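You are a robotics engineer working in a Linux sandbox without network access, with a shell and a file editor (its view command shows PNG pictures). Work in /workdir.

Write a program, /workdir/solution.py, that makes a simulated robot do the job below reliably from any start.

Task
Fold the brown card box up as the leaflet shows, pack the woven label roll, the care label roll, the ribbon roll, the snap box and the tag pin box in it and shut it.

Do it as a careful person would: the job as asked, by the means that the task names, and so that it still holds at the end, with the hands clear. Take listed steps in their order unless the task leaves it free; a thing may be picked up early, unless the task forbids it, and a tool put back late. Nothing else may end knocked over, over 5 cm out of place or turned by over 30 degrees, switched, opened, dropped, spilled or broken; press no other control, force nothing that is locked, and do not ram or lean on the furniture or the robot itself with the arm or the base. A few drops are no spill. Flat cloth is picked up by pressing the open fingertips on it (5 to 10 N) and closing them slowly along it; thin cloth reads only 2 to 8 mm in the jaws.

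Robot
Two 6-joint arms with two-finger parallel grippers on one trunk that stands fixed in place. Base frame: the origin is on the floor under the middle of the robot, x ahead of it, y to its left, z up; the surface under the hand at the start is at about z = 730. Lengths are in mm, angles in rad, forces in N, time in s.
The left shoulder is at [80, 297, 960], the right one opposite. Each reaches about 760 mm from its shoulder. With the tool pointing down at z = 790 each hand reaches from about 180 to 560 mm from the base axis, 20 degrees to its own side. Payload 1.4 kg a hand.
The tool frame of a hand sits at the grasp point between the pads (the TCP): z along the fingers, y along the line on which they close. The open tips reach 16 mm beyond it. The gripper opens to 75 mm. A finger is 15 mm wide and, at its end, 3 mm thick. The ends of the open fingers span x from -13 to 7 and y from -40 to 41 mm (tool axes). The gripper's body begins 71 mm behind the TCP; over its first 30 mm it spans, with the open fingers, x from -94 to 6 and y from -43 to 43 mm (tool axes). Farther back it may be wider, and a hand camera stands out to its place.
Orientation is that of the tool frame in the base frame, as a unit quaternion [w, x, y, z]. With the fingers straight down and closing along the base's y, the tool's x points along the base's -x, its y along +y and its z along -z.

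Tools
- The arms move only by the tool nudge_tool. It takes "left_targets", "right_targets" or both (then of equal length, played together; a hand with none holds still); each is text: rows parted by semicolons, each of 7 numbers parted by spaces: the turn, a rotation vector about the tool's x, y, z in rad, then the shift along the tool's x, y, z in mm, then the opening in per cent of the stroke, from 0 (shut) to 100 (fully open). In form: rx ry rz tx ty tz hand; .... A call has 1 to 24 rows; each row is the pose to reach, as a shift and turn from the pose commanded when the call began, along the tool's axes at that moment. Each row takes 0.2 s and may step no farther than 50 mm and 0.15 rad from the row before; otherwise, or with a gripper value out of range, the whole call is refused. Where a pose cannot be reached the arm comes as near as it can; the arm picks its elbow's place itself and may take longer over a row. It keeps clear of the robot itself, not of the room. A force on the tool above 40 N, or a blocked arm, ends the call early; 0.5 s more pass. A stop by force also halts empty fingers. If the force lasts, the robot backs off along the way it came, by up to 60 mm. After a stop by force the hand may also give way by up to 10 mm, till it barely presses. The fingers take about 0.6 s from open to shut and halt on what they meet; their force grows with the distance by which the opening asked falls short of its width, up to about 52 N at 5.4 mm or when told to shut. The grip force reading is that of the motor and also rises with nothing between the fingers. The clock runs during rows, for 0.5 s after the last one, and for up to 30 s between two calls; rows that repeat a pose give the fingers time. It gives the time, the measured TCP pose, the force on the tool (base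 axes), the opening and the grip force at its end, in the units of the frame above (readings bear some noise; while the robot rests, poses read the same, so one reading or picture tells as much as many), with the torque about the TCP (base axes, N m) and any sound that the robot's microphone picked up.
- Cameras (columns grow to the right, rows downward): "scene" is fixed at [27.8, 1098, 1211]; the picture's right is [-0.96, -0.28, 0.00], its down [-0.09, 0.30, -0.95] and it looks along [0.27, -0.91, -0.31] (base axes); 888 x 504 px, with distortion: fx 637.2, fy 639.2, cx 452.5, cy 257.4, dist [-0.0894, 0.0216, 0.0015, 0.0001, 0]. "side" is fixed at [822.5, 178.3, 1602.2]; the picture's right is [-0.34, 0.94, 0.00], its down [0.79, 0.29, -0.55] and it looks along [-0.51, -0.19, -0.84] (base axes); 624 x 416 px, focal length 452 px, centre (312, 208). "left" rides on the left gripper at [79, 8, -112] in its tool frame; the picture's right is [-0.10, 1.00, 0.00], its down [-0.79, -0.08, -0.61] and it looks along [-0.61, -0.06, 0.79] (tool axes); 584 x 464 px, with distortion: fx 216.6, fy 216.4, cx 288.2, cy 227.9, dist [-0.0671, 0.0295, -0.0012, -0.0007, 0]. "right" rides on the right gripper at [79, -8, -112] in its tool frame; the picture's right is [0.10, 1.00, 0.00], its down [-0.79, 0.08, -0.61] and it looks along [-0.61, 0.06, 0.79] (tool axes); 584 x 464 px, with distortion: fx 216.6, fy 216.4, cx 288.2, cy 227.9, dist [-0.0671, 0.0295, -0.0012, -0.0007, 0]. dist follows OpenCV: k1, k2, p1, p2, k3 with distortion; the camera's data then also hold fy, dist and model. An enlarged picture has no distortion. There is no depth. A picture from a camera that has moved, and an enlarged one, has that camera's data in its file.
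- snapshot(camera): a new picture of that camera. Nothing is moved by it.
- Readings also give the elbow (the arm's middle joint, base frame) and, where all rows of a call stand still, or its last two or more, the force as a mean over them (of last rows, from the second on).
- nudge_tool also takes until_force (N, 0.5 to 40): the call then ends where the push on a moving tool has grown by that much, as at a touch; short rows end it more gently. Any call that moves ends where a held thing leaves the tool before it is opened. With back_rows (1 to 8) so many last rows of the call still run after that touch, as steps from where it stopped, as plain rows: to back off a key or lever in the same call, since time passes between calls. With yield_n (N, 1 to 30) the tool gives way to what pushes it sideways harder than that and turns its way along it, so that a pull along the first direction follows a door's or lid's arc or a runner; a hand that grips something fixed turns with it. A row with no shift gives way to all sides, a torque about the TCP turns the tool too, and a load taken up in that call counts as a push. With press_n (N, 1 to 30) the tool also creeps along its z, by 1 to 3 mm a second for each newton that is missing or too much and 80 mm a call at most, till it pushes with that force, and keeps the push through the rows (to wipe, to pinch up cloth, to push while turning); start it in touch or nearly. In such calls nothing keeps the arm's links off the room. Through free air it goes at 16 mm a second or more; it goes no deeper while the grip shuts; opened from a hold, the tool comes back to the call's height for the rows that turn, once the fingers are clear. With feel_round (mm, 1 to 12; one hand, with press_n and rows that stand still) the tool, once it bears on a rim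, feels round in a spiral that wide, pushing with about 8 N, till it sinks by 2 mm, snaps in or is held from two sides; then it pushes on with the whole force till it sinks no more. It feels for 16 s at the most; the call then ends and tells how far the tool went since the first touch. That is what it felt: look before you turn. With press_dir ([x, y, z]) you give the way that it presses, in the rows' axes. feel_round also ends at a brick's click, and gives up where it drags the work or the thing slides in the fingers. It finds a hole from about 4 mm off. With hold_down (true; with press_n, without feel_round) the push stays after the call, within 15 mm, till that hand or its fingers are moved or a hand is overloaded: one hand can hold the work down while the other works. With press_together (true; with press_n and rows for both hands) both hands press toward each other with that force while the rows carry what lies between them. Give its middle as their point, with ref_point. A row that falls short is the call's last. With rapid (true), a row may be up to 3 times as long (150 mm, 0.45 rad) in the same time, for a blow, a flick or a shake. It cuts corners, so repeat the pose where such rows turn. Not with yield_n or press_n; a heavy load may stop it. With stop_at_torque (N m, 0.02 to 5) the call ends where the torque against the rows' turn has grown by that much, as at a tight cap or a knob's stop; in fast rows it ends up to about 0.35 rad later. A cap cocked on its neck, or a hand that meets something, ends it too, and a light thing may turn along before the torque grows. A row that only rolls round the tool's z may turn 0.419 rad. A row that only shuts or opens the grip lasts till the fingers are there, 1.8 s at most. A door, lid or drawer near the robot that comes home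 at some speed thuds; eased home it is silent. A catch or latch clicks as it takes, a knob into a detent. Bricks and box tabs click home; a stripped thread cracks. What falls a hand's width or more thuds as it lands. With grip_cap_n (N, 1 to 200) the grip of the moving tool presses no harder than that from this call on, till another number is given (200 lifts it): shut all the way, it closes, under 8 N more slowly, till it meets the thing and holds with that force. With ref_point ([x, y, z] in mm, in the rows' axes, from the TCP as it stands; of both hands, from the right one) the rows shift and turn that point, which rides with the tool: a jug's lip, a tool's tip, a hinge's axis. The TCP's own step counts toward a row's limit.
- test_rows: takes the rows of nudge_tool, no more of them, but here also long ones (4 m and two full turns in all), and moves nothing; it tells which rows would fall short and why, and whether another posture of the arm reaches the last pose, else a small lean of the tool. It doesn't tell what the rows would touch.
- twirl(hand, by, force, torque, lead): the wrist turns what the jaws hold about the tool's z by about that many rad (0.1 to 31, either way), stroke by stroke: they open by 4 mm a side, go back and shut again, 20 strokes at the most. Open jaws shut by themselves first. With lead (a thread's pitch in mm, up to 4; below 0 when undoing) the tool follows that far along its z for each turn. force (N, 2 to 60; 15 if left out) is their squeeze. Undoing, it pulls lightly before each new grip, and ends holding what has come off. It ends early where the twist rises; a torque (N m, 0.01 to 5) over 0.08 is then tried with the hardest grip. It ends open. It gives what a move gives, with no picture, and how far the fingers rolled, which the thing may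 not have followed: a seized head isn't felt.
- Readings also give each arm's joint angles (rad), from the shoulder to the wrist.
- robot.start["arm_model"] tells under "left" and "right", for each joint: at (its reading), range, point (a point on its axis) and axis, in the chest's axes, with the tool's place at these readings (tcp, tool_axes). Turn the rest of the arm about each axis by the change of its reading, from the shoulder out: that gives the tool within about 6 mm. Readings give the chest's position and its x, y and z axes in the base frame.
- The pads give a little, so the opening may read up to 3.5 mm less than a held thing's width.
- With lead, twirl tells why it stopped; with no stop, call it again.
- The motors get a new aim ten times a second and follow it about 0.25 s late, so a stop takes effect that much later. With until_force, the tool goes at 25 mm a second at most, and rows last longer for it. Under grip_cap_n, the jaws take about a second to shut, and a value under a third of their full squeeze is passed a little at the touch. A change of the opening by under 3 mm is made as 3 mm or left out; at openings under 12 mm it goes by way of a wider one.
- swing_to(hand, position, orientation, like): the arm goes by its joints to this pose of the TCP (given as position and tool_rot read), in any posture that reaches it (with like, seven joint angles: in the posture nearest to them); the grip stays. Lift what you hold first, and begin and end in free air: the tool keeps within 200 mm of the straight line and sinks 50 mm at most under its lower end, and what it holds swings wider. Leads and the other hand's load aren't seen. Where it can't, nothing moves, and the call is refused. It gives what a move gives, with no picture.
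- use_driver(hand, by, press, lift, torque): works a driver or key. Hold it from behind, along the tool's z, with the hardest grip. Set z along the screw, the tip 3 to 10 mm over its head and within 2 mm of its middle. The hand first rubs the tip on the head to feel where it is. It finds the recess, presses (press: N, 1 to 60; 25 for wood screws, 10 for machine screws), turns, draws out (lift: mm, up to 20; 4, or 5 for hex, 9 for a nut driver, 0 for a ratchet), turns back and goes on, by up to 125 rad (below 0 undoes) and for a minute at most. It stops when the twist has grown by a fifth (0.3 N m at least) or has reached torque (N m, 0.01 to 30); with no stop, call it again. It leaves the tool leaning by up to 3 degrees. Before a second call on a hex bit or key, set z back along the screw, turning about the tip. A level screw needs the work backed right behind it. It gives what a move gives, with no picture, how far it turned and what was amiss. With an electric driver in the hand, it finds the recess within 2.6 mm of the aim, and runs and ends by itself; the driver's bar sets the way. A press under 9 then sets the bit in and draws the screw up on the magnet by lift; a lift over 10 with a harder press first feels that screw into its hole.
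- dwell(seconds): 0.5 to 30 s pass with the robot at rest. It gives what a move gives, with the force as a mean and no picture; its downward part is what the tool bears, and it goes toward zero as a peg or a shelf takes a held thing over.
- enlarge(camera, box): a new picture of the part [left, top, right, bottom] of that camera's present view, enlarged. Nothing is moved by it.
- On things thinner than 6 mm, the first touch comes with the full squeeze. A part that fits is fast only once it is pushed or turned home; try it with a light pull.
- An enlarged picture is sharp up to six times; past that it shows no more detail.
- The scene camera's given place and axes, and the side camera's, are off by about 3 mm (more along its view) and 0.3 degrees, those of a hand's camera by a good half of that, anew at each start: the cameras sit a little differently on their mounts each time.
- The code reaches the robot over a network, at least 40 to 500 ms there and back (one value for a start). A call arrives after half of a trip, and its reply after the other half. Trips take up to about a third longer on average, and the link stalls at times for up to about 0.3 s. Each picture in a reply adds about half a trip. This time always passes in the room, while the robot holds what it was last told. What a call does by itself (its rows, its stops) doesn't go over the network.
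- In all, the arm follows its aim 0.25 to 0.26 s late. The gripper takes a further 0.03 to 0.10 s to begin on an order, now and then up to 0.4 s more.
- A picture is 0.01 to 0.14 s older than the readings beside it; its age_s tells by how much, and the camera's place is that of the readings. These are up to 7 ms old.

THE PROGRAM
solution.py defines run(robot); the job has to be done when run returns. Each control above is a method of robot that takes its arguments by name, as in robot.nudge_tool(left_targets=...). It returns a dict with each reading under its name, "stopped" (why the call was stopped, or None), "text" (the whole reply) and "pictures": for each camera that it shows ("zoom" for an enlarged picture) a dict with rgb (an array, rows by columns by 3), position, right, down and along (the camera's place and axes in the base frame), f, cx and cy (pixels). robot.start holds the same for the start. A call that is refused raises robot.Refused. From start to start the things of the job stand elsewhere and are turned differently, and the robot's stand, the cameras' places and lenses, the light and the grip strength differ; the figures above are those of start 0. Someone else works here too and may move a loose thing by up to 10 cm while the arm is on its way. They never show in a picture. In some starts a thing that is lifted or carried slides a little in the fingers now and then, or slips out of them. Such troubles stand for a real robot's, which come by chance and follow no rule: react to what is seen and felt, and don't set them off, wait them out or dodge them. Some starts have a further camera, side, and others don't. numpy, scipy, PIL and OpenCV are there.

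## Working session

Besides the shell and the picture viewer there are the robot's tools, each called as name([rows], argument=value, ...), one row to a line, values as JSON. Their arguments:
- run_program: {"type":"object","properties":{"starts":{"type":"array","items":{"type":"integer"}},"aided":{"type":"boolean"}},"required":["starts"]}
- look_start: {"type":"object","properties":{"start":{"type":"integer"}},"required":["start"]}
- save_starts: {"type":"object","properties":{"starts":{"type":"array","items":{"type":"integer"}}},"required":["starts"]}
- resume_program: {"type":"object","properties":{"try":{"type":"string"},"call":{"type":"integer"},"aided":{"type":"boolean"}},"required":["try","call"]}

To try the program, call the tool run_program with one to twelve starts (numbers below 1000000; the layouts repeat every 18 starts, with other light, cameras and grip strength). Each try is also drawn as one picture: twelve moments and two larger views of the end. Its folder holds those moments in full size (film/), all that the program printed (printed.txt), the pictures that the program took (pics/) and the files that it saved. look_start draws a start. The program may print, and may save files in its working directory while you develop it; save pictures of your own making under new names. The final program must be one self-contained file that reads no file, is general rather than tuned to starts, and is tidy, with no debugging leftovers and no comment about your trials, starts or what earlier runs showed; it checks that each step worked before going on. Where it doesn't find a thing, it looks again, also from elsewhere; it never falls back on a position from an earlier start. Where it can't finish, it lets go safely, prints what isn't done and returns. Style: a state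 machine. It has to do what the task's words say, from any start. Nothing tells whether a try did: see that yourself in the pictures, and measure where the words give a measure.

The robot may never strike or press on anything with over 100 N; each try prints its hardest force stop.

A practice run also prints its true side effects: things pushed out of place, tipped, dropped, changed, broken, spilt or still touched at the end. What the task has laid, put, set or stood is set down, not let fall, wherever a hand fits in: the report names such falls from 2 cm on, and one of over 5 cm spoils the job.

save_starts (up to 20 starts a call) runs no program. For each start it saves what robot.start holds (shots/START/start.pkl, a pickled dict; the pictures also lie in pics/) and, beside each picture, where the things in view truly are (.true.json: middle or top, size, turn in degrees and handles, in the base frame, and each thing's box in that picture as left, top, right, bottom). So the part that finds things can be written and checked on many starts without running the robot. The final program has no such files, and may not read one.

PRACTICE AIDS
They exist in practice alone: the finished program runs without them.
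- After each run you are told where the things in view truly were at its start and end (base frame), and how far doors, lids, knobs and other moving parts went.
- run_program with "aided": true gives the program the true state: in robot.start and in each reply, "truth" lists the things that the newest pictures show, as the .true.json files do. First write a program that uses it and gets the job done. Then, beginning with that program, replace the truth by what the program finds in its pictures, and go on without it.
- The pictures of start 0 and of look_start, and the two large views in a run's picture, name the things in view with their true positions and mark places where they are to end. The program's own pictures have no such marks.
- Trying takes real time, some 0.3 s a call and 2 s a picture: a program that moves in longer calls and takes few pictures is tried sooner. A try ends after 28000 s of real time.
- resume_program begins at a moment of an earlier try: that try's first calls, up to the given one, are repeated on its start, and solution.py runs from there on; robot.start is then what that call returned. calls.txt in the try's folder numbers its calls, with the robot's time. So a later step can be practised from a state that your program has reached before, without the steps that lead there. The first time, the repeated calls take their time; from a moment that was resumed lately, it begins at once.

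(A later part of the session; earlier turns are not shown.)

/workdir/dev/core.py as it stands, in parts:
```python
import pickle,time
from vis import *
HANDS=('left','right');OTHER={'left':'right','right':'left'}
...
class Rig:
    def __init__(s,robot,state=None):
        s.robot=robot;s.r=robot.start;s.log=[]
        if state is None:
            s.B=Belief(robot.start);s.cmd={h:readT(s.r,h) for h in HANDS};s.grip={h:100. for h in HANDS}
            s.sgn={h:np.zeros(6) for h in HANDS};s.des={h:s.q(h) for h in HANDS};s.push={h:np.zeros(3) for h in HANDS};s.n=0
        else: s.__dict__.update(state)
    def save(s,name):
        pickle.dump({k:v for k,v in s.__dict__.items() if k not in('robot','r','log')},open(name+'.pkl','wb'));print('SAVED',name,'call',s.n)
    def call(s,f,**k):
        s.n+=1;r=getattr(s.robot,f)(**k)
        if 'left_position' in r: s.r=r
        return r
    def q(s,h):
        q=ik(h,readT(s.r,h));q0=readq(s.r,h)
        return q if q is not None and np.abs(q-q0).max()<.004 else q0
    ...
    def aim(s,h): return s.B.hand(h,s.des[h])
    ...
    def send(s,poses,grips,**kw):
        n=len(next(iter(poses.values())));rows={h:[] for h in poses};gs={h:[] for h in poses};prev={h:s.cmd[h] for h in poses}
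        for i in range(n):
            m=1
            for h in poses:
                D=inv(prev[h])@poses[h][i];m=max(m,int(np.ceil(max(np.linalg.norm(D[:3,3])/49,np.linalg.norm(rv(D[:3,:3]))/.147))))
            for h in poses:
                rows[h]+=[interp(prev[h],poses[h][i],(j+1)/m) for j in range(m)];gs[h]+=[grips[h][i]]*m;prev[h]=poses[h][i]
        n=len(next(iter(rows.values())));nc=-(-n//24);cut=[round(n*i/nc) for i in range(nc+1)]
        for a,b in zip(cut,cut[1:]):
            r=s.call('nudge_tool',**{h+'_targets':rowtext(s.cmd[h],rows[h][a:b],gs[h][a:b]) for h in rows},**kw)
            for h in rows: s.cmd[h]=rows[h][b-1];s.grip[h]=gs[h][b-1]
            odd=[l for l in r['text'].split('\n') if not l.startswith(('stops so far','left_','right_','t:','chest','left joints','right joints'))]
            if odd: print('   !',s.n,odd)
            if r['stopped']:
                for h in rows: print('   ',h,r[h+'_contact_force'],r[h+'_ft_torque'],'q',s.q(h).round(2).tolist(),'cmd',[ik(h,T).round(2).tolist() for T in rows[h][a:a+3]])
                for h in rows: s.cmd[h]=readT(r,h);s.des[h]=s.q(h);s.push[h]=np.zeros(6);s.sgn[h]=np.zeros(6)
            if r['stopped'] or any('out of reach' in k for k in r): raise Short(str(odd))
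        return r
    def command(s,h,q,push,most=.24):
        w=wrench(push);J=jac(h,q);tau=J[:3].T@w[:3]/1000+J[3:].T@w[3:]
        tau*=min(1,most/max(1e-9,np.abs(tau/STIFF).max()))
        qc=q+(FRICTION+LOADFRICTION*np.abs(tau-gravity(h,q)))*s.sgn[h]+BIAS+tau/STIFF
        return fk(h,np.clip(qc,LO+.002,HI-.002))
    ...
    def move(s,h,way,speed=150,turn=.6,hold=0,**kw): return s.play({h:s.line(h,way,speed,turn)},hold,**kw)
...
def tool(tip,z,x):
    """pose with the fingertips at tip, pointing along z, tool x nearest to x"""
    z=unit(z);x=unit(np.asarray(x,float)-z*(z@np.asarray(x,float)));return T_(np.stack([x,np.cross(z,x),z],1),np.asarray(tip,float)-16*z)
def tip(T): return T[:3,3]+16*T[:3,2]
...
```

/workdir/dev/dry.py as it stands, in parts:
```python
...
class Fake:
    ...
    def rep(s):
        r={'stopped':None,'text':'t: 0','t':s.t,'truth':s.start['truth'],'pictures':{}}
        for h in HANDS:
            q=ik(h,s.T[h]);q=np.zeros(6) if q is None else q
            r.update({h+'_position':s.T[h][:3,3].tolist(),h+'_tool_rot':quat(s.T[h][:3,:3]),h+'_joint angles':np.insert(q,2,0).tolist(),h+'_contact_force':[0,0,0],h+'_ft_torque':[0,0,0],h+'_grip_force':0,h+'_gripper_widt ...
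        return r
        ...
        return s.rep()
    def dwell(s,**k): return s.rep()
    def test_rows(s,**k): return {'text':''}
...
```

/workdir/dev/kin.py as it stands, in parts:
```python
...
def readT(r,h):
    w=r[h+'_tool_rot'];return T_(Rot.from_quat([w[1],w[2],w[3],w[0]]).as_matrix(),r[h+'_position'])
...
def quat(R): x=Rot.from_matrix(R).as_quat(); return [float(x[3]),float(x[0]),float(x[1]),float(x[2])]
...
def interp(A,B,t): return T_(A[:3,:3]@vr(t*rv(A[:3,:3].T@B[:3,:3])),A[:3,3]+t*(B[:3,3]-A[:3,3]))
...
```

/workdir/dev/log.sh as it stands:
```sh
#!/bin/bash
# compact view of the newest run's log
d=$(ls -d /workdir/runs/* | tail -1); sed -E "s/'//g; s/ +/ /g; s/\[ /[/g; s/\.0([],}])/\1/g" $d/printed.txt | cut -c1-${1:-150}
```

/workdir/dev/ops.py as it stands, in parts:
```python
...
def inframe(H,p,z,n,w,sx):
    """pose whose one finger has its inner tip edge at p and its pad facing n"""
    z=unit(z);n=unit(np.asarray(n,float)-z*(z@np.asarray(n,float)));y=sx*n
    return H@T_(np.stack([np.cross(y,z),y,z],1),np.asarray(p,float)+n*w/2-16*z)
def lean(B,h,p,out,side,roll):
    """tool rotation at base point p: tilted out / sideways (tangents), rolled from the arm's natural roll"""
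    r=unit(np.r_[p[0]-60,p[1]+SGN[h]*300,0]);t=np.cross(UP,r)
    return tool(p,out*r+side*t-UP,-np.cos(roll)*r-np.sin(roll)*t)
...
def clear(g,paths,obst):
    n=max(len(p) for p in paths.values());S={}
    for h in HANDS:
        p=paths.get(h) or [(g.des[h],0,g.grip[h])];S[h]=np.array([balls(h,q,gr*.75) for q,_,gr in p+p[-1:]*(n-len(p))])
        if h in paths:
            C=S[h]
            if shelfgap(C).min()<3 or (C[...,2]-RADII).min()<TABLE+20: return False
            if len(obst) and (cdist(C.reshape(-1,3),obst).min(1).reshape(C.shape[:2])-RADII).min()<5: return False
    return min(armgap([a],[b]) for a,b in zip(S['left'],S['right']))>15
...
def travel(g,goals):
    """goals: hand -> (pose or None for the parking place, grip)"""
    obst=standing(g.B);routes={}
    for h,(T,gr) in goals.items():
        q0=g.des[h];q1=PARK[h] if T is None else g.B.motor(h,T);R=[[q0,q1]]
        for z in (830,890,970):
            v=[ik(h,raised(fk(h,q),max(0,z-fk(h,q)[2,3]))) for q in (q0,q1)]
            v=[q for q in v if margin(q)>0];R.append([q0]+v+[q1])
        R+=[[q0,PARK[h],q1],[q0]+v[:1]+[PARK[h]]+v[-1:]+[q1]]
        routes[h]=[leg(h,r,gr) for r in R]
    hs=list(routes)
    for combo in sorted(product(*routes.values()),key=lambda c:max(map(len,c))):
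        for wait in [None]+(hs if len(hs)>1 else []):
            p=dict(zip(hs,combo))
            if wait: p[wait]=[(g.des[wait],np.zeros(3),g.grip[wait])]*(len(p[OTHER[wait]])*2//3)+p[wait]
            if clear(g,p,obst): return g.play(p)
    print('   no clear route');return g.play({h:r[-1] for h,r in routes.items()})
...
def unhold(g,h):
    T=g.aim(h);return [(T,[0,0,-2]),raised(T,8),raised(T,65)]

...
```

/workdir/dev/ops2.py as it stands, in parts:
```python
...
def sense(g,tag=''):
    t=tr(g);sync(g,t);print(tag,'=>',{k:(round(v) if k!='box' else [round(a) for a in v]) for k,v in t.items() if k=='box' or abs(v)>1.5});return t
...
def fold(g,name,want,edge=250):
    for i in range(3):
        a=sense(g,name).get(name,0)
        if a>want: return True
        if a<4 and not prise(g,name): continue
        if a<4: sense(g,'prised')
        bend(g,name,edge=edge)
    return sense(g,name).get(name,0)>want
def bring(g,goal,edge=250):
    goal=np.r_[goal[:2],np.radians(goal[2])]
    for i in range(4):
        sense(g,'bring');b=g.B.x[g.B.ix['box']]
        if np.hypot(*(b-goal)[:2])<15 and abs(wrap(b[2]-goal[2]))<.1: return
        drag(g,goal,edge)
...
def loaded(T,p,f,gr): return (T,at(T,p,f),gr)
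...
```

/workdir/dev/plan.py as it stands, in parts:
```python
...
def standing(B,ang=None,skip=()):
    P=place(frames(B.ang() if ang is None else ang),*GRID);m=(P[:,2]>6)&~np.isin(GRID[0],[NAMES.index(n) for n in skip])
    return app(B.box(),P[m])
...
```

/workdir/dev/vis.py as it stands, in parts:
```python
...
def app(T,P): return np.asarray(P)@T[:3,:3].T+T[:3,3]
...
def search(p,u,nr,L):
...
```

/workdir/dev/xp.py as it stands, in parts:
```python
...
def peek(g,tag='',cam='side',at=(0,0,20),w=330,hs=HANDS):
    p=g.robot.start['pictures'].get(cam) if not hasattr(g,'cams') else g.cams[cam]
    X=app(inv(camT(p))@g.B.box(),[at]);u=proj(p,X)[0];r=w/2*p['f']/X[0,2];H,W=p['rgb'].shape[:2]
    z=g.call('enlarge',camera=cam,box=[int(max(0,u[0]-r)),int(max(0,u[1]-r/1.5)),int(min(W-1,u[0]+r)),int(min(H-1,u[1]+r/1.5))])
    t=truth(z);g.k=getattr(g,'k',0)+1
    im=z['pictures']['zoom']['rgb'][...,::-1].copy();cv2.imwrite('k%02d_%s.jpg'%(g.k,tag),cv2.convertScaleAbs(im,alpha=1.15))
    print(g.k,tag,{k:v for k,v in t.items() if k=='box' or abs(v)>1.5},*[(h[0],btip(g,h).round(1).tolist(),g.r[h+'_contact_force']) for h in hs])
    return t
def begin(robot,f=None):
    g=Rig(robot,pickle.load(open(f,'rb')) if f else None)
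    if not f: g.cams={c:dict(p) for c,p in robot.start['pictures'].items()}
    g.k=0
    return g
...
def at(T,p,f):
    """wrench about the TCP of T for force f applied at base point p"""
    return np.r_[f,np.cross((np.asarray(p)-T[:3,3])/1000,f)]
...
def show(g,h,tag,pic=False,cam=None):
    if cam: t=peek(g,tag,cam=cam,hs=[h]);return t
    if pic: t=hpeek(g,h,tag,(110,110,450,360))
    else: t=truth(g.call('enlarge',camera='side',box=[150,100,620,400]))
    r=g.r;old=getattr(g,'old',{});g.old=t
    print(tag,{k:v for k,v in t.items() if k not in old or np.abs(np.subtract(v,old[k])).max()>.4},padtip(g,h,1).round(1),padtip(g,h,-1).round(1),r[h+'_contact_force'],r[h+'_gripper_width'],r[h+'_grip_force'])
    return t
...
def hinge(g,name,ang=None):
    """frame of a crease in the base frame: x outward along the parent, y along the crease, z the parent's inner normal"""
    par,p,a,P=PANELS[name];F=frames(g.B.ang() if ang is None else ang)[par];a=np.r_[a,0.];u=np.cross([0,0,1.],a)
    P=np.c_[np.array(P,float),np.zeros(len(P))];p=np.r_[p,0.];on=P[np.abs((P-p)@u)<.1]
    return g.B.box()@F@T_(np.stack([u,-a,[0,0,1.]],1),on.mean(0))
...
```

```bash
cd /workdir && python3 - <<'E'
s=open('dev/core.py').read()
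s=s.replace("""            if r['stopped']:
                for h in rows: print""","""            if r['stopped'] and 'left the tool' in r['text']:
                i=a+int(re.search(r'in row (\\d+)',r['text'])[1])-1
                for h in rows: s.cmd[h]=readT(r,h)
                return s.send({h:rows[h][i:] for h in rows},{h:gs[h][i:] for h in rows},**kw)
            if r['stopped']:
                for h in rows: print""").replace("import pickle,time","import pickle,time,re")
open('dev/core.py','w').write(s)
E
cat > solution.py <<'E'
import sys;sys.path.insert(0,'/workdir/dev')
from ops2 import *
def run(robot):
    g=begin(robot,'/workdir/runs/048_start4/down.pkl')
    B=g.B;H=hinge(g,'front');h,c,k,Th=g.c
    def spot(c,x,z,fx=0,fz=0,w=50,tilt=0):
        s,lat,sx=c;return inframe(H,[x,s,z+6*abs(lat)],[-tilt,lat,-1],[1,0,0],w,sx),app(H,[x,s,z]),H[:3,:3]@[fx,0,fz],w/.75
    push=lambda *a,**k:loaded(*spot(*a,**k))
    for w in (32,26,22,18,15,12,9,6):
        x=2.5-w;z=np.interp(w,[9,18,32],[14,17,24]);g.move(h,[push(c,x,z,0,-7,w,-.08)],speed=30,hold=2);show(g,h,'in%d'%w)
    g.save('in')
    for F in (12,17,22): g.move(h,[push(c,-7,z-3,0,-F,9,-.08)[:2]+(8,)],hold=2);show(g,h,'F%d'%F)
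    g.move(h,[push(c,-22,z,0,0,38)]*4+[push(c,-22,95,0,0,38)],speed=80);g.move(k,unhold(g,k));sense(g)
    print(' '*2500)
E
python3 dev/dry.py 4 | tail -2
```

```text
dry ok
```

resume_program(try="048_start4", call=233, aided=true)

```text
start 4: the program crashed; ended at 398 s after 25 calls; force stops 1, the hardest at 40 N; side effects: trims box is still touched; picture: runs/049_start4/film.png
truly, at the start (base frame, mm): brown card box middle [379.0, 28.0, 731.0], turned 177.0 degrees; woven label roll middle [491.0, -284.0, 739.0], turned 12.0 degrees; brown card box inside top [379.0, 26.0, 733.0], turned 177.0 degrees; care label roll middle [602.0, -163.0, 740.0], turned -83.0 degrees; ribbon roll middle [576.0, 24.0, 738.0], turned -171.0 degrees; snap box middle [693.0, 242.0, 740.0], turned 122.0 degrees; tag pin box middle [600.0, 123.0, 740.0], turned -125.0 degrees; brown card box wall top middle [384.0, 143.0, 731.0], turned to -0.0 degrees (shut 90.0, open 0.0); brown card box inner wall middle [386.0, 168.0, 731.0], turned to 0.0 degrees (shut 90.0, open 0.0); brown card box front wall middle [383.0, 117.0, 731.0], turned to -0.0 degrees (shut 90.0, open 0.0); brown card box right front ear middle [264.0, 125.0, 731.0], turned to -0.0 degrees (shut 90.0, open 0.0); brown card box left front ear middle [502.0, 114.0, 731.0], turned to -0.0 degrees (shut 90.0, open 0.0); brown card box right side middle [260.0, 33.0, 731.0], turned to 0.0 degrees (shut 90.0, open 0.0); brown card box left side middle [498.0, 22.0, 731.0], turned to 0.0 degrees (shut 90.0, open 0.0); brown card box back wall middle [375.0, -62.0, 731.0], turned to -0.0 degrees (shut 90.0, open 0.0); brown card box right back ear middle [256.0, -56.0, 731.0], turned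 to 0.0 degrees (shut 90.0, open 0.0)
truly, at the end (base frame, mm): brown card box middle [407.0, 10.0, 732.0], turned -179.0 degrees; woven label roll middle [491.0, -285.0, 739.0], turned 12.0 degrees; brown card box inside top [407.0, 8.0, 733.0], turned -179.0 degrees; care label roll middle [602.0, -163.0, 740.0], turned -83.0 degrees; ribbon roll middle [582.0, 23.0, 738.0], turned -172.0 degrees; snap box middle [693.0, 242.0, 740.0], turned 122.0 degrees; tag pin box middle [600.0, 123.0, 740.0], turned -125.0 degrees; brown card box front wall middle [406.0, 77.0, 754.0], turned to 89.5 degrees (shut 90.0, open 0.0); brown card box inner wall middle [406.0, 70.0, 756.0], turned to 101.5 degrees (shut 90.0, open 0.0); brown card box wall top middle [406.0, 73.0, 777.0], turned to 77.3 degrees (shut 90.0, open 0.0); brown card box back wall middle [408.0, -79.0, 732.0], turned to 0.1 degrees (shut 90.0, open 0.0); brown card box left front ear middle [474.0, 74.0, 754.0], turned to 89.6 degrees (shut 90.0, open 0.0); brown card box right back ear middle [336.0, -59.0, 754.0], turned to 80.0 degrees (shut 90.0, open 0.0); brown card box right front ear middle [338.0, 72.0, 754.0], turned to 89.6 degrees (shut 90.0, open 0.0); brown card box left back ear middle [480.0, -58.0, 754.0], turned to 75.8 degrees (shut 90.0, open 0.0); brown card box right side middle [310.0, 8.0, 754.0], turned to 89.6 degrees (shut 90.0, open 0.0)
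truly, parts that move: brown card box wall top turns from 90 (shut) to 0 (open) degrees: -0 at the start, -0 to 98.7 on the way, 77.3 at the end; brown card box inner wall turns from 90 (shut) to 0 (open) degrees: 0 at the start, 0 to 110.2 on the way, 101.5 at the end; brown card box front wall turns from 90 (shut) to 0 (open) degrees: -0 at the start, -0 to 92.3 on the way, 89.5 at the end; brown card box right front ear turns from 90 (shut) to 0 (open) degrees: -0 at the start, -0 to 106.9 on the way, 89.6 at the end; brown card box left front ear turns from 90 (shut) to 0 (open) degrees: -0 at the start, -0 to 106.2 on the way, 89.6 at the end; brown card box right side turns from 90 (shut) to 0 (open) degrees: 0 at the start, 0 to 90.3 on the way, 89.6 at the end; brown card box left side turns from 90 (shut) to 0 (open) degrees: 0 at the start, 0 to 83.9 on the way, 83.9 at the end; brown card box back wall turns from 90 (shut) to 0 (open) degrees: -0 at the start, -0 to 0.2 on the way, 0.1 at the end
.3 -49.4  16.8] [ -5.1 -69.8  18.1] [-0.4, 0.1, 8.4] 20.4 15.4
in15 {'inner': 79.5, 'top': 82.6, 'earFL': 90.8, 'earFR': 90.8} [ -5.5 -50.3  17. ] [ -5.4 -69.8  18.3] [1.2, -0.5, 8.0] 19.5 21.3
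in12 {'inner': 89.1, 'top': 76.7} [ -5.7 -51.9  17.2] [ -5.5 -69.3  18.3] [-0.1, 0.4, 7.6] 17.4 22.8
in9 {'inner': 100.5, 'top': 70.5} [ -5.7 -54.7  17.4] [ -5.6 -69.4  18.4] [0.7, 0.4, 6.2] 14.7 25.7
in6 {'box': [407.0, 8.0, 731.0, -179.0, 0], 'inner': 110.2, 'top': 69.9, 'earFL': 90.0, 'earFR': 90.0} [ -5.6 -59.8  17.6] [ -5.6 -69.1  18.2] [4.5, -1.7, 8.5] 9.3 19.8
SAVED in call 251
F12 {'inner': 109.5, 'top': 70.6} [ -4.3 -58.3  16.2] [ -4.3 -67.6  16.8] [-5.7, 4.0, 15.7] 9.3 20.8
F17 {'inner': 107.5, 'top': 72.7} [ -4.5 -58.3  15.6] [ -4.5 -67.5  16.3] [-4.3, 3.8, 20.7] 9.3 20.9
F22 {'inner': 104.1, 'top': 76.2} [ -4.3 -58.1  14.5] [ -4.3 -67.7  15.2] [-1.3, 2.2, 23.0] 9.6 20.9
   ! 258 ['stopped in row 2 (left hand): the force on the tool passed its limit at 40 N (the readings are from after the stop); the commanded pose is now the measured one']
    left [0.3, 1.3, 1.3] [-0.02, 0.02, -0.02] q [0.54, 0.99, 1.28, 0.91, 1.65, 0.54] cmd [[0.54, 1.03, 1.35, 0.82, 1.63, 0.54], [0.53, 0.99, 1.36, 0.83, 1.61, 0.53], [0.53, 0.94, 1.37, 0.84, 1.58, 0.52]]
Traceback (most recent call last):
  File "solution.py", line 13, in run
    g.move(h,[push(c,-22,z,0,0,38)]*4+[push(c,-22,95,0,0,38)],speed=80);g.move(k,unhold(g,k));sense(g)
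    ~~~~~~^^^^^^^^^^^^^^^^^^^^^^^^^^^^^^^^^^^^^^^^^^^^^^^^^^^^^^^^^^^^^
  File "/workdir/dev/core.py", line 175, in move
    def move(s,h,way,speed=150,turn=.6,hold=0,**kw): return s.play({h:s.line(h,way,speed,turn)},hold,**kw)
                                                            ~~~~~~^^^^^^^^^^^^^^^^^^^^^^^^^^^^^^^^^^^^^^^^
  File "/workdir/dev/core.py", line 161, in play
    return s.send(poses,grips,**kw)
           ~~~~~~^^^^^^^^^^^^^^^^^^
  File "/workdir/dev/core.py", line 145, in send
    if r['stopped'] or any('out of reach' in k for k in r): raise Short(str(odd))
                                                            ^^^^^^^^^^^^^^^^^^^^^
core.Short: ['stopped in row 2 (left hand): the force on the tool passed its limit at 40 N (the readings are from after the stop); the commanded pose is now the measured one']
```

```bash
cd /workdir && dev/log.sh 210 | grep -v -E "^ *$|^look|^touch|^[01]\.[01]"
```

```text
in32 {inner: 35.6} [-3.6 -35.9 24.1] [-3.4 -67.9 26.8] [-3.8, 3.4, 7.1] 32.1 0.4
 ! 236 [stopped in row 3 (left hand): the held thing left the tool; the commanded pose is now the measured one]
in26 {inner: 50.7} [-4.8 -44.8 20.8] [-4.8 -70.8 23.2] [1.3, -1, 7.8] 26.1 2.6
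 ! 239 [stopped in row 3 (left hand): the held thing left the tool; the commanded pose is now the measured one]
in22 {inner: 66.4, front: 88.6, top: 93.3, earFL: 89.5, earFR: 89.5} [-4.5 -47.9 17. ] [-4.4 -70. 18.6] [0.1, -0.6, 5.3] 22.2 1.3
in18 {inner: 75.3, front: 90.4, top: 85.6} [-5.3 -49.4 16.8] [-5.1 -69.8 18.1] [-0.4, 0.1, 8.4] 20.4 15.4
in15 {inner: 79.5, top: 82.6, earFL: 90.8, earFR: 90.8} [-5.5 -50.3 17. ] [-5.4 -69.8 18.3] [1.2, -0.5, 8] 19.5 21.3
in12 {inner: 89.1, top: 76.7} [-5.7 -51.9 17.2] [-5.5 -69.3 18.3] [-0.1, 0.4, 7.6] 17.4 22.8
in9 {inner: 100.5, top: 70.5} [-5.7 -54.7 17.4] [-5.6 -69.4 18.4] [0.7, 0.4, 6.2] 14.7 25.7
in6 {box: [407, 8, 731, -179, 0], inner: 110.2, top: 69.9, earFL: 90, earFR: 90} [-5.6 -59.8 17.6] [-5.6 -69.1 18.2] [4.5, -1.7, 8.5] 9.3 19.8
SAVED in call 251
F12 {inner: 109.5, top: 70.6} [-4.3 -58.3 16.2] [-4.3 -67.6 16.8] [-5.7, 4, 15.7] 9.3 20.8
F17 {inner: 107.5, top: 72.7} [-4.5 -58.3 15.6] [-4.5 -67.5 16.3] [-4.3, 3.8, 20.7] 9.3 20.9
F22 {inner: 104.1, top: 76.2} [-4.3 -58.1 14.5] [-4.3 -67.7 15.2] [-1.3, 2.2, 23] 9.6 20.9
 ! 258 [stopped in row 2 (left hand): the force on the tool passed its limit at 40 N (the readings are from after the stop); the commanded pose is now the measured one]
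 left [0.3, 1.3, 1.3] [-0.02, 0.02, -0.02] q [0.54, 0.99, 1.28, 0.91, 1.65, 0.54] cmd [[0.54, 1.03, 1.35, 0.82, 1.63, 0.54], [0.53, 0.99, 1.36, 0.83, 1.61, 0.53], [0.53, 0.94, 1.37, 0.84, 1.58, 0.52]]
Traceback (most recent call last):
 File "solution.py", line 13, in run
 g.move(h,[push(c,-22,z,0,0,38)]*4+[push(c,-22,95,0,0,38)],speed=80);g.move(k,unhold(g,k));sense(g)
 ~~~~~~^^^^^^^^^^^^^^^^^^^^^^^^^^^^^^^^^^^^^^^^^^^^^^^^^^^^^^^^^^^^^
 File "/workdir/dev/core.py", line 175, in move
 def move(s,h,way,speed=150,turn=.6,hold=0,**kw): return s.play({h:s.line(h,way,speed,turn)},hold,**kw)
 ~~~~~~^^^^^^^^^^^^^^^^^^^^^^^^^^^^^^^^^^^^^^^^
 File "/workdir/dev/core.py", line 161, in play
 return s.send(poses,grips,**kw)
 ~~~~~~^^^^^^^^^^^^^^^^^^
 File "/workdir/dev/core.py", line 145, in send
 if r[stopped] or any(out of reach in k for k in r): raise Short(str(odd))
 ^^^^^^^^^^^^^^^^^^^^^
core.Short: [stopped in row 2 (left hand): the force on the tool passed its limit at 40 N (the readings are from after the stop); the commanded pose is now the measured one]
```

```bash
cd /workdir && cat > solution.py <<'E'
import sys;sys.path.insert(0,'/workdir/dev')
from ops2 import *
def run(robot):
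    g=begin(robot,'/workdir/runs/049_start4/in.pkl')
    B=g.B;H=hinge(g,'front');h,c,k,Th=g.c
    def spot(c,x,z,fx=0,fz=0,w=50,tilt=0):
        s,lat,sx=c;return inframe(H,[x,s,z+6*abs(lat)],[-tilt,lat,-1],[1,0,0],w,sx),app(H,[x,s,z]),H[:3,:3]@[fx,0,fz],w/.75
    push=lambda *a,**k:loaded(*spot(*a,**k));z=14
    g.move(h,[push(c,-7,z,0,-15,9,-.08)[:2]+(8,)],hold=2);show(g,h,'F15')
    for cap in (15,11,8): g.move(h,[push(c,-7,z,0,-15,9,-.08)[:2]+(8,)],hold=3,grip_cap_n=cap);show(g,h,'cap%d'%cap)
    g.move(h,[push(c,-7,z,0,0,9,-.08)[:2]+(8,)],hold=1)
    g.move(h,[push(c,-18,z,0,0,30)]*4+[push(c,-18,70,0,0,30)],speed=80);show(g,h,'open')
    T=lambda z:tool(app(H,[-3.3,0,z]),[0,0,-1],-H[:3,0] if g.aim(h)[:3,0]@H[:3,0]<0 else H[:3,0])
    g.move(h,[(T(70),None,0)],speed=80,hold=2);g.move(h,[T(49)],speed=60,hold=1);show(g,h,'above')
    for F in (5,10,15,20): g.move(h,[(T(47),at(T(47),tip(T(47)),-F*UP))],hold=2);show(g,h,'press%d'%F)
    g.move(h,[T(47),T(100)],speed=80);g.move(k,unhold(g,k));sense(g);travel(g,{h:(None,0) for h in HANDS});peek(g,'front');g.save('rolled')
    print(' '*2500)
E
python3 dev/dry.py 4 | tail -2
```

```text
core.Short: left unreachable [406.  72. 818.] [0.5 0.6 1.7 0.9 1.6 2.1]
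```

```bash
cd /workdir && python3 - <<'E'
s=open('solution.py').read()
s=s.replace("T=lambda z:tool(app(H,[-3.3,0,z]),[0,0,-1],-H[:3,0] if g.aim(h)[:3,0]@H[:3,0]<0 else H[:3,0])","T=lambda z:lean(B,h,app(H,[-3.3,0,z]),0,0,0)")
open('solution.py','w').write(s)
E
python3 dev/dry.py 4 | tail -2
```

```text
dry ok
```

resume_program(try="049_start4", call=251, aided=true)

```text
start 4: the program ran to its end; ended at 423 s after 27 calls; force stops 0; side effects: none; picture: runs/050_start4/film.png
truly, at the start (base frame, mm): brown card box middle [379.0, 28.0, 731.0], turned 177.0 degrees; woven label roll middle [491.0, -284.0, 739.0], turned 12.0 degrees; brown card box inside top [379.0, 26.0, 733.0], turned 177.0 degrees; care label roll middle [602.0, -163.0, 740.0], turned -83.0 degrees; ribbon roll middle [576.0, 24.0, 738.0], turned -171.0 degrees; snap box middle [693.0, 242.0, 740.0], turned 122.0 degrees; tag pin box middle [600.0, 123.0, 740.0], turned -125.0 degrees; brown card box wall top middle [384.0, 143.0, 731.0], turned to -0.0 degrees (shut 90.0, open 0.0); brown card box inner wall middle [386.0, 168.0, 731.0], turned to 0.0 degrees (shut 90.0, open 0.0); brown card box front wall middle [383.0, 117.0, 731.0], turned to -0.0 degrees (shut 90.0, open 0.0); brown card box right front ear middle [264.0, 125.0, 731.0], turned to -0.0 degrees (shut 90.0, open 0.0); brown card box left front ear middle [502.0, 114.0, 731.0], turned to -0.0 degrees (shut 90.0, open 0.0); brown card box right side middle [260.0, 33.0, 731.0], turned to 0.0 degrees (shut 90.0, open 0.0); brown card box left side middle [498.0, 22.0, 731.0], turned to 0.0 degrees (shut 90.0, open 0.0); brown card box back wall middle [375.0, -62.0, 731.0], turned to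 -0.0 degrees (shut 90.0, open 0.0); brown card box right back ear middle [256.0, -56.0, 731.0], turned to 0.0 degrees (shut 90.0, open 0.0)
truly, at the end (base frame, mm): brown card box middle [407.0, 8.0, 732.0], turned -179.0 degrees; woven label roll middle [491.0, -285.0, 739.0], turned 12.0 degrees; brown card box inside top [407.0, 6.0, 733.0], turned -179.0 degrees; care label roll middle [602.0, -163.0, 740.0], turned -83.0 degrees; ribbon roll middle [582.0, 23.0, 738.0], turned -172.0 degrees; snap box middle [693.0, 242.0, 740.0], turned 122.0 degrees; tag pin box middle [600.0, 123.0, 740.0], turned -125.0 degrees; small square tray middle [370.0, 410.0, 741.0], turned -90.0 degrees; brown card box lid flap middle [410.0, -245.0, 732.0], turned to 0.1 degrees (shut 90.0, open 0.0); brown card box right lid wing middle [301.0, -170.0, 732.0], turned to 0.2 degrees (shut 90.0, open 0.0); spare label bundle middle [335.0, 522.0, 742.0], turned -84.0 degrees; thread reel middle [415.0, 520.0, 757.0], turned 90.0 degrees; brown card box lid middle [409.0, -165.0, 732.0], turned to -0.0 degrees (shut 90.0, open 0.0); brown card box right front ear middle [338.0, 70.0, 754.0], turned to 89.6 degrees (shut 90.0, open 0.0); brown card box wall top middle [406.0, 71.0, 777.0], turned to 86.3 degrees (shut 90.0, open 0.0); brown card box right back ear middle [336.0, -61.0, 754.0], turned to 80.0 degrees (shut 90.0, open 0.0)
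truly, parts that move: brown card box wall top turns from 90 (shut) to 0 (open) degrees: -0 at the start, -0 to 98.7 on the way, 86.3 at the end; brown card box inner wall turns from 90 (shut) to 0 (open) degrees: 0 at the start, 0 to 110.2 on the way, 92.8 at the end; brown card box front wall turns from 90 (shut) to 0 (open) degrees: -0 at the start, -0 to 90.6 on the way, 89.4 at the end; brown card box right front ear turns from 90 (shut) to 0 (open) degrees: -0 at the start, -0 to 90.8 on the way, 89.6 at the end; brown card box left front ear turns from 90 (shut) to 0 (open) degrees: -0 at the start, -0 to -0 on the way, -0 at the end; brown card box right side turns from 90 (shut) to 0 (open) degrees: 0 at the start, 0 to 90.3 on the way, 89.8 at the end; brown card box left side turns from 90 (shut) to 0 (open) degrees: 0 at the start, 0 to 90.5 on the way, 89.9 at the end; brown card box back wall turns from 90 (shut) to 0 (open) degrees: -0 at the start, -0 to 0.2 on the way, 0 at the end
```

```bash
cd /workdir && dev/log.sh 210 | grep -v -E "^ *$|^look|^touch|^[01]\.[01]"
```

```text
F15 {sideL: 90} [-4.1 -58.2 16.2] [-4.1 -67.5 16.8] [-2.9, 3.3, 14] 9.3 19.6
cap15 {inner: 108.6, top: 71.5} [-3.7 -58.1 16.1] [-3.7 -67.4 16.8] [-3.5, 2.7, 14.1] 9.3 16.0
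 ! 256 [heard: click, click]
cap11 {inner: 101.1, top: 79.4} [-4.1 -58.3 15.2] [-4.1 -67.9 15.9] [-2.3, 2.3, 14.5] 9.6 11.7
cap8 {} [-4.1 -58.3 15.2] [-4.1 -67.9 15.9] [-3.3, 3, 13.9] 9.6 11.4
open {inner: 99.8, front: 89.5, earFR: 89.6} [-3.9 -47.4 69.5] [-3.9 -77.1 69.5] [-0.5, -0.1, -2.3] 29.7 0.2
above {} [2.1 -64.5 49.3] [2.1 -64.5 49.3] [-0.7, 1.3, 3.2] 0.0 17.2
press5 {} [2. -64.2 48.6] [2. -64.2 48.6] [1.9, 0.8, 9.9] 0.0 17.4
press10 {top: 81.1, inner: 97.9} [2.2 -64.3 47.9] [2.2 -64.3 47.9] [1, 0.5, 13.4] 0.0 17.2
press15 {top: 84, inner: 95.1} [2.1 -63.9 47. ] [2.1 -63.9 47. ] [-0.7, 1.2, 16.9] 0.0 17.7
press20 {top: 86, inner: 93, front: 90.5, earFR: 90} [2.1 -63.4 46.2] [2.1 -63.4 46.2] [0, 1, 21.3] 0.0 17.7
 => {box: [407, 8, 732, -179, 0], top: 86, inner: 93, front: 89, earFR: 90, sideR: 90, sideL: 90, earBL: 76, earBR: 80}
1 front {box: [407, 8, 732, -179, 0], earFR: 89.6, top: 86.3, earBR: 80} (l, [115.1, -335.3, 218.7], [2.1, -0.2, 0.7]) (r, [99.2, 353.8, 211.6], [2.2, -0.2, 1.6])
SAVED rolled call 278
```

```bash
cd /workdir
cat > solution.py <<'E'
import sys;sys.path.insert(0,'/workdir/dev')
from ops2 import *
def run(robot):
    g=begin(robot,'/workdir/runs/050_start4/rolled.pkl')
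    fold(g,'wingR',55);g.save('wingR');bring(g,(355,15,182));fold(g,'wingL',55);g.save('wings');fold(g,'flap',55)
    travel(g,{h:(None,0) for h in HANDS});sense(g);peek(g,'lid',at=(0,90,20),w=450);g.save('lid')
    print(' '*2500)
E
python3 dev/dry.py 4 | tail -12
```

```text
bend wingL right (np.float64(-26.0), 0, 1) score 25 25 gap 35 [ 42. 125.   2.] [ 0.2 -0.4 -0.9]
prise wingL right (np.float64(-0.0), 0, -1) score 25
bend wingL right (np.float64(-26.0), 0, 1) score 25 25 gap 35 [ 42. 125.   2.] [ 0.2 -0.4 -0.9]
prise wingL right (np.float64(-0.0), 0, -1) score 25
bend wingL right (np.float64(-26.0), 0, 1) score 25 25 gap 35 [ 42. 125.   2.] [ 0.2 -0.4 -0.9]
prise flap right (0, 0, -1) score 25
bend flap right (55, -0.15, -1) score 25 15 gap 26 [ 55. 130.   2.] [ 0.2 -0.4 -0.9]
prise flap right (0, 0, -1) score 25
bend flap right (55, 0, -1) score 25 8 gap 33 [ 55. 130.   2.] [-0.1 -0.6 -0.8]
prise flap right (0, 0, -1) score 25
bend flap right (55, 0, -1) score 25 8 gap 33 [ 55. 130.   2.] [-0.1 -0.6 -0.8]
dry ok
```

resume_program(try="050_start4", call=278, aided=true)

```text
start 4: the program ran to its end; ended at 585 s after 114 calls; force stops 0; side effects: none; picture: runs/051_start4/film.png
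truly, at the start (base frame, mm): brown card box middle [379.0, 28.0, 731.0], turned 177.0 degrees; woven label roll middle [491.0, -284.0, 739.0], turned 12.0 degrees; brown card box inside top [379.0, 26.0, 733.0], turned 177.0 degrees; care label roll middle [602.0, -163.0, 740.0], turned -83.0 degrees; ribbon roll middle [576.0, 24.0, 738.0], turned -171.0 degrees; snap box middle [693.0, 242.0, 740.0], turned 122.0 degrees; tag pin box middle [600.0, 123.0, 740.0], turned -125.0 degrees; brown card box wall top middle [384.0, 143.0, 731.0], turned to -0.0 degrees (shut 90.0, open 0.0); brown card box inner wall middle [386.0, 168.0, 731.0], turned to 0.0 degrees (shut 90.0, open 0.0); brown card box front wall middle [383.0, 117.0, 731.0], turned to -0.0 degrees (shut 90.0, open 0.0); brown card box right front ear middle [264.0, 125.0, 731.0], turned to -0.0 degrees (shut 90.0, open 0.0); brown card box left front ear middle [502.0, 114.0, 731.0], turned to -0.0 degrees (shut 90.0, open 0.0); brown card box right side middle [260.0, 33.0, 731.0], turned to 0.0 degrees (shut 90.0, open 0.0); brown card box left side middle [498.0, 22.0, 731.0], turned to 0.0 degrees (shut 90.0, open 0.0); brown card box back wall middle [375.0, -62.0, 731.0], turned to -0.0 degrees (shut 90.0, open 0.0); brown card box right back ear middle [256.0, -56.0, 731.0], turned to 0.0 degrees (shut 90.0, open 0.0)
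truly, at the end (base frame, mm): brown card box middle [331.0, 38.0, 732.0], turned 177.0 degrees; woven label roll middle [491.0, -285.0, 739.0], turned 12.0 degrees; brown card box inside top [331.0, 36.0, 733.0], turned 177.0 degrees; care label roll middle [602.0, -163.0, 740.0], turned -83.0 degrees; ribbon roll middle [582.0, 23.0, 738.0], turned -172.0 degrees; snap box middle [693.0, 242.0, 740.0], turned 122.0 degrees; tag pin box middle [600.0, 123.0, 740.0], turned -125.0 degrees; small square tray middle [370.0, 410.0, 741.0], turned -90.0 degrees; brown card box lid flap middle [318.0, -215.0, 732.0], turned to 0.0 degrees (shut 90.0, open 0.0); spare label bundle middle [335.0, 522.0, 742.0], turned -84.0 degrees; thread reel middle [415.0, 520.0, 757.0], turned 90.0 degrees; brown card box lid middle [322.0, -135.0, 732.0], turned to -0.0 degrees (shut 90.0, open 0.0); brown card box wall top middle [335.0, 101.0, 777.0], turned to 86.3 degrees (shut 90.0, open 0.0); brown card box right front ear middle [267.0, 105.0, 754.0], turned to 89.6 degrees (shut 90.0, open 0.0); brown card box right lid wing middle [214.0, -132.0, 732.0], turned to 0.2 degrees (shut 90.0, open 0.0); brown card box front wall middle [335.0, 105.0, 754.0], turned to 89.4 degrees (shut 90.0, open 0.0)
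truly, parts that move: brown card box wall top turns from 90 (shut) to 0 (open) degrees: -0 at the start, -0 to 86.3 on the way, 86.3 at the end; brown card box inner wall turns from 90 (shut) to 0 (open) degrees: 0 at the start, 0 to 110.2 on the way, 92.8 at the end; brown card box front wall turns from 90 (shut) to 0 (open) degrees: -0 at the start, -0 to 90.5 on the way, 89.4 at the end; brown card box right front ear turns from 90 (shut) to 0 (open) degrees: -0 at the start, -0 to 90 on the way, 89.6 at the end; brown card box left front ear turns from 90 (shut) to 0 (open) degrees: -0 at the start, -0 to -0 on the way, -0 at the end; brown card box right side turns from 90 (shut) to 0 (open) degrees: 0 at the start, 0 to 89.8 on the way, 89.7 at the end; brown card box left side turns from 90 (shut) to 0 (open) degrees: 0 at the start, 0 to 90 on the way, 89.9 at the end; brown card box back wall turns from 90 (shut) to 0 (open) degrees: -0 at the start, -0.1 to 0.1 on the way, -0 at the end
```

```bash
cd /workdir && dev/log.sh 170 | grep -v -E "^ *$|^look|^touch|^e\[" | sed -E 's/ear[FB][LR]: [0-9.]+,? ?//g'
```

```text
wingR => {box: [407, 8, 732, -179, 0], top: 86, }
prise wingR right (np.float64(0.0), 0, 1) score 25
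pivot w53.7 {box: [407, 8, 732, -179, 0], lid: -0, wingR: 0.2, flap: 0.1, wingL: 0.2} [21.1 117.3 24. ] [38.2 118. 23.4] [-2.1, -1.3, 1.2] 17.1 0.1
wingR => {box: [407, 8, 732, -179, 0], sideR: 90, }
prise wingR right (np.float64(0.0), 0, 1) score 25
pivot w54.0 {} [21.5 117.9 21.2] [42.5 118.7 20.5] [-3.4, -1.4, 0.4] 21.0 0.0
wingR => {box: [407, 8, 732, -179, 0], sideR: 90, }
prise wingR right (np.float64(0.0), 0, 1) score 25
pivot w54.0 {} [20.3 116.9 24.4] [41.3 117.7 23.6] [-3.2, -1.1, 0.4] 21.0 0.1
wingR => {box: [407, 8, 732, -179, 0], sideR: 90, }
SAVED wingR call 312
bring => {box: [407, 8, 732, -179, 0], sideR: 90, }
drag left ((0, 30), np.float64(0.5235987755982988), 0) 1 score 25
bring => {box: [366, 17, 731, -177, 0], top: 86, sideR: 90, inner: 93, front: 89, sideL: 90}
wingL => {box: [366, 17, 731, -177, 0], top: 86, sideR: 90, inner: 93, front: 89, sideL: 90}
prise wingL right (np.float64(-0.0), 0, -1) score 25
pivot w52.8 {box: [365, 9, 732, -178, 0], wingL: 0.2, lid: 0, flap: 0.1, wingR: 0.2} [-91.4 137.9 4.4] [-71.6 137. 2.8] [3, 1.5, 1.7] 19.8 0.1
wingL => {box: [355, 11, 731, 180, 0], sideL: 90, top: 86}
prise wingL right (np.float64(-0.0), 0, -1) score 25
pivot w48.9 {box: [353, 5, 732, 178, 0]} [-89.7 133.7 3.9] [-75.7 133.1 2.7] [1, 1.3, 3.2] 14.1 0.0
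wingL => {box: [343, 7, 732, 177, 0], sideL: 90, top: 86}
prise wingL right (np.float64(-0.0), 0, -1) score 25
pivot w53.4 {box: [344, 1, 731, 176, 0]} [-95.7 132.7 4.8] [-75.7 131.9 3. ] [1.8, 1.4, 2.1] 20.1 0.1
wingL => {box: [336, 6, 732, 175, 0], sideL: 90, top: 86}
SAVED wings call 355
flap => {box: [336, 6, 732, 175, 0], sideL: 90, top: 86}
prise flap right (0, 0, -1) score 25
pivot w47.1 {box: [333, 25, 732, 176, 0]} [-52.5 179.8 10.1] [-52.5 179.8 10.1] [-3, -1, 0.6] 0.0 8.5
flap => {box: [333, 25, 732, 176, 0], sideL: 90}
prise flap right (0, 0, -1) score 25
pivot w51.0 {box: [332, 33, 731, 177, 0], sideR: 89.7} [-53.8 186.5 13.1] [-53.9 180.9 13.9] [-2.1, -1.6, 1.3] 5.7 0.1
flap => {box: [332, 33, 731, 177, 0], sideL: 90}
prise flap right (0, 0, -1) score 25
pivot w47.7 {box: [331, 38, 732, 177, 0]} [-54.9 182.5 17. ] [-54.9 182.5 17. ] [-2.3, -1.1, 0.8] 0.0 0.1
flap => {box: [331, 38, 732, 177, 0], sideL: 90}
 => {box: [331, 38, 732, 177, 0], top: 86, front: 89}
1 lid {box: [331, 38, 732, 177, 0], top: 86.3, front: 89.4} (l, [62.5, -301.2, 218.2], [1.1, -0.3, 0.6]) (r, [10.5, 386.9, 204.6], [-0.3, 0.1, -0.7])
SAVED lid call 392
```

```bash
cd /workdir && grep -n "swing_to" runs/0*/solution.py | tail -2 | cut -c1-250; python3 - <<'E'
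s=open('dev/core.py').read()
s=s.replace("""                for h in rows: s.cmd[h]=readT(r,h)
                return s.send({h:rows[h][i:] for h in rows},{h:gs[h][i:] for h in rows},**kw)
""","""                for h in HANDS:
                    if h not in rows: rows[h]=[s.cmd[h]]*n;gs[h]=[s.grip[h]]*n
                    s.cmd[h]=readT(r,h)
                s.doubt=set(HANDS)
                return s.send({h:rows[h][i:] for h in rows},{h:gs[h][i:] for h in rows},**kw)
""")
s=s.replace("for h in rows: s.cmd[h]=readT(r,h);s.des[h]","s.doubt=set(HANDS)\n                for h in HANDS: s.cmd[h]=readT(r,h);s.des[h]")
s=s.replace("    def command(s,h,q","""    def resync(s,h):
        T=fk(h,s.des[h]);s.call('swing_to',hand=h,position=T[:3,3].tolist(),orientation=quat(T[:3,:3]),like=np.insert(s.des[h],2,0).tolist())
        s.cmd[h]=T;s.sgn[h]=np.zeros(6);s.doubt.discard(h);print('resync',h,(s.q(h)-s.des[h]).round(3).tolist())
    def command(s,h,q""")
s=s.replace("s.robot=robot;s.r=robot.start;s.log=[]","s.robot=robot;s.r=robot.start;s.log=[];s.doubt=set()")
open('dev/core.py','w').write(s)
s=open('dev/ops.py').read()
s=s.replace("    obst=standing(g.B);routes={}\n","    obst=standing(g.B);routes={}\n    for h in sorted(g.doubt): g.resync(h)\n")
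open('dev/ops.py','w').write(s)
s=open('dev/dry.py').read()
s=s.replace("    def dwell(","    def swing_to(s,hand,position,orientation,like=None): s.T[hand]=T_(Rot.from_quat(np.roll(orientation,-1)).as_matrix(),position);return s.rep()\n    def dwell(")
open('dev/dry.py','w').write(s)
E
sed -i "s/    fold(g,'wingR',55);g.save/    g.doubt=set(HANDS);fold(g,'wingR',55);g.save/" solution.py; python3 dev/dry.py 4 | tail -1
```

```text
runs/004_start2/solution.py:8:        r=robot.swing_to(hand=h,position=C[:3,3].tolist(),orientation=quat(C[:3,:3]))
runs/005_start7/solution.py:10:        r=robot.swing_to(hand=h,position=pos.tolist(),orientation=quat(R))
dry ok
```

resume_program(try="050_start4", call=278, aided=true)

```text
start 4: the program ran to its end; ended at 586 s after 97 calls; force stops 0; side effects: none; picture: runs/052_start4/film.png
truly, at the start (base frame, mm): brown card box middle [379.0, 28.0, 731.0], turned 177.0 degrees; woven label roll middle [491.0, -284.0, 739.0], turned 12.0 degrees; brown card box inside top [379.0, 26.0, 733.0], turned 177.0 degrees; care label roll middle [602.0, -163.0, 740.0], turned -83.0 degrees; ribbon roll middle [576.0, 24.0, 738.0], turned -171.0 degrees; snap box middle [693.0, 242.0, 740.0], turned 122.0 degrees; tag pin box middle [600.0, 123.0, 740.0], turned -125.0 degrees; brown card box wall top middle [384.0, 143.0, 731.0], turned to -0.0 degrees (shut 90.0, open 0.0); brown card box inner wall middle [386.0, 168.0, 731.0], turned to 0.0 degrees (shut 90.0, open 0.0); brown card box front wall middle [383.0, 117.0, 731.0], turned to -0.0 degrees (shut 90.0, open 0.0); brown card box right front ear middle [264.0, 125.0, 731.0], turned to -0.0 degrees (shut 90.0, open 0.0); brown card box left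 front ear middle [502.0, 114.0, 731.0], turned to -0.0 degrees (shut 90.0, open 0.0); brown card box right side middle [260.0, 33.0, 731.0], turned to 0.0 degrees (shut 90.0, open 0.0); brown card box left side middle [498.0, 22.0, 731.0], turned to 0.0 degrees (shut 90.0, open 0.0); brown card box back wall middle [375.0, -62.0, 731.0], turned to -0.0 degrees (shut 90.0, open 0.0); brown card box right back ear middle [256.0, -56.0, 731.0], turned to 0.0 degrees (shut 90.0, open 0.0)
truly, at the end (base frame, mm): brown card box middle [350.0, 19.0, 732.0], turned -168.0 degrees; woven label roll middle [491.0, -286.0, 739.0], turned 12.0 degrees; brown card box inside top [351.0, 18.0, 733.0], turned -168.0 degrees; care label roll middle [602.0, -163.0, 740.0], turned -83.0 degrees; ribbon roll middle [582.0, 23.0, 738.0], turned -172.0 degrees; snap box middle [693.0, 242.0, 740.0], turned 122.0 degrees; tag pin box middle [600.0, 123.0, 740.0], turned -125.0 degrees; small square tray middle [370.0, 410.0, 741.0], turned -90.0 degrees; brown card box right lid wing middle [292.0, -173.0, 748.0], turned to 75.9 degrees (shut 90.0, open 0.0); brown card box lid flap middle [398.0, -208.0, 750.0], turned to 97.6 degrees (shut 90.0, open 0.0); spare label bundle middle [335.0, 522.0, 742.0], turned -84.0 degrees; thread reel middle [415.0, 520.0, 757.0], turned 90.0 degrees; brown card box lid middle [386.0, -150.0, 731.0], turned to 0.1 degrees (shut 90.0, open 0.0); brown card box wall top middle [337.0, 82.0, 777.0], turned to 86.3 degrees (shut 90.0, open 0.0); brown card box front wall middle [337.0, 85.0, 754.0], turned to 89.4 degrees (shut 90.0, open 0.0); brown card box inner wall middle [338.0, 78.0, 755.0], turned to 92.8 degrees (shut 90.0, open 0.0)
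truly, parts that move: brown card box wall top turns from 90 (shut) to 0 (open) degrees: -0 at the start, -0 to 86.3 on the way, 86.3 at the end; brown card box inner wall turns from 90 (shut) to 0 (open) degrees: 0 at the start, 0 to 92.8 on the way, 92.8 at the end; brown card box front wall turns from 90 (shut) to 0 (open) degrees: -0 at the start, -0 to 89.4 on the way, 89.4 at the end; brown card box right front ear turns from 90 (shut) to 0 (open) degrees: -0 at the start, -0 to 89.6 on the way, 89.6 at the end; brown card box left front ear turns from 90 (shut) to 0 (open) degrees: -0 at the start, -0 to -0 on the way, -0 at the end; brown card box right side turns from 90 (shut) to 0 (open) degrees: 0 at the start, 0 to 89.8 on the way, 89.7 at the end; brown card box left side turns from 90 (shut) to 0 (open) degrees: 0 at the start, 0 to 89.9 on the way, 89.8 at the end; brown card box back wall turns from 90 (shut) to 0 (open) degrees: -0 at the start, -0.2 to 0.1 on the way, -0.2 at the end
```

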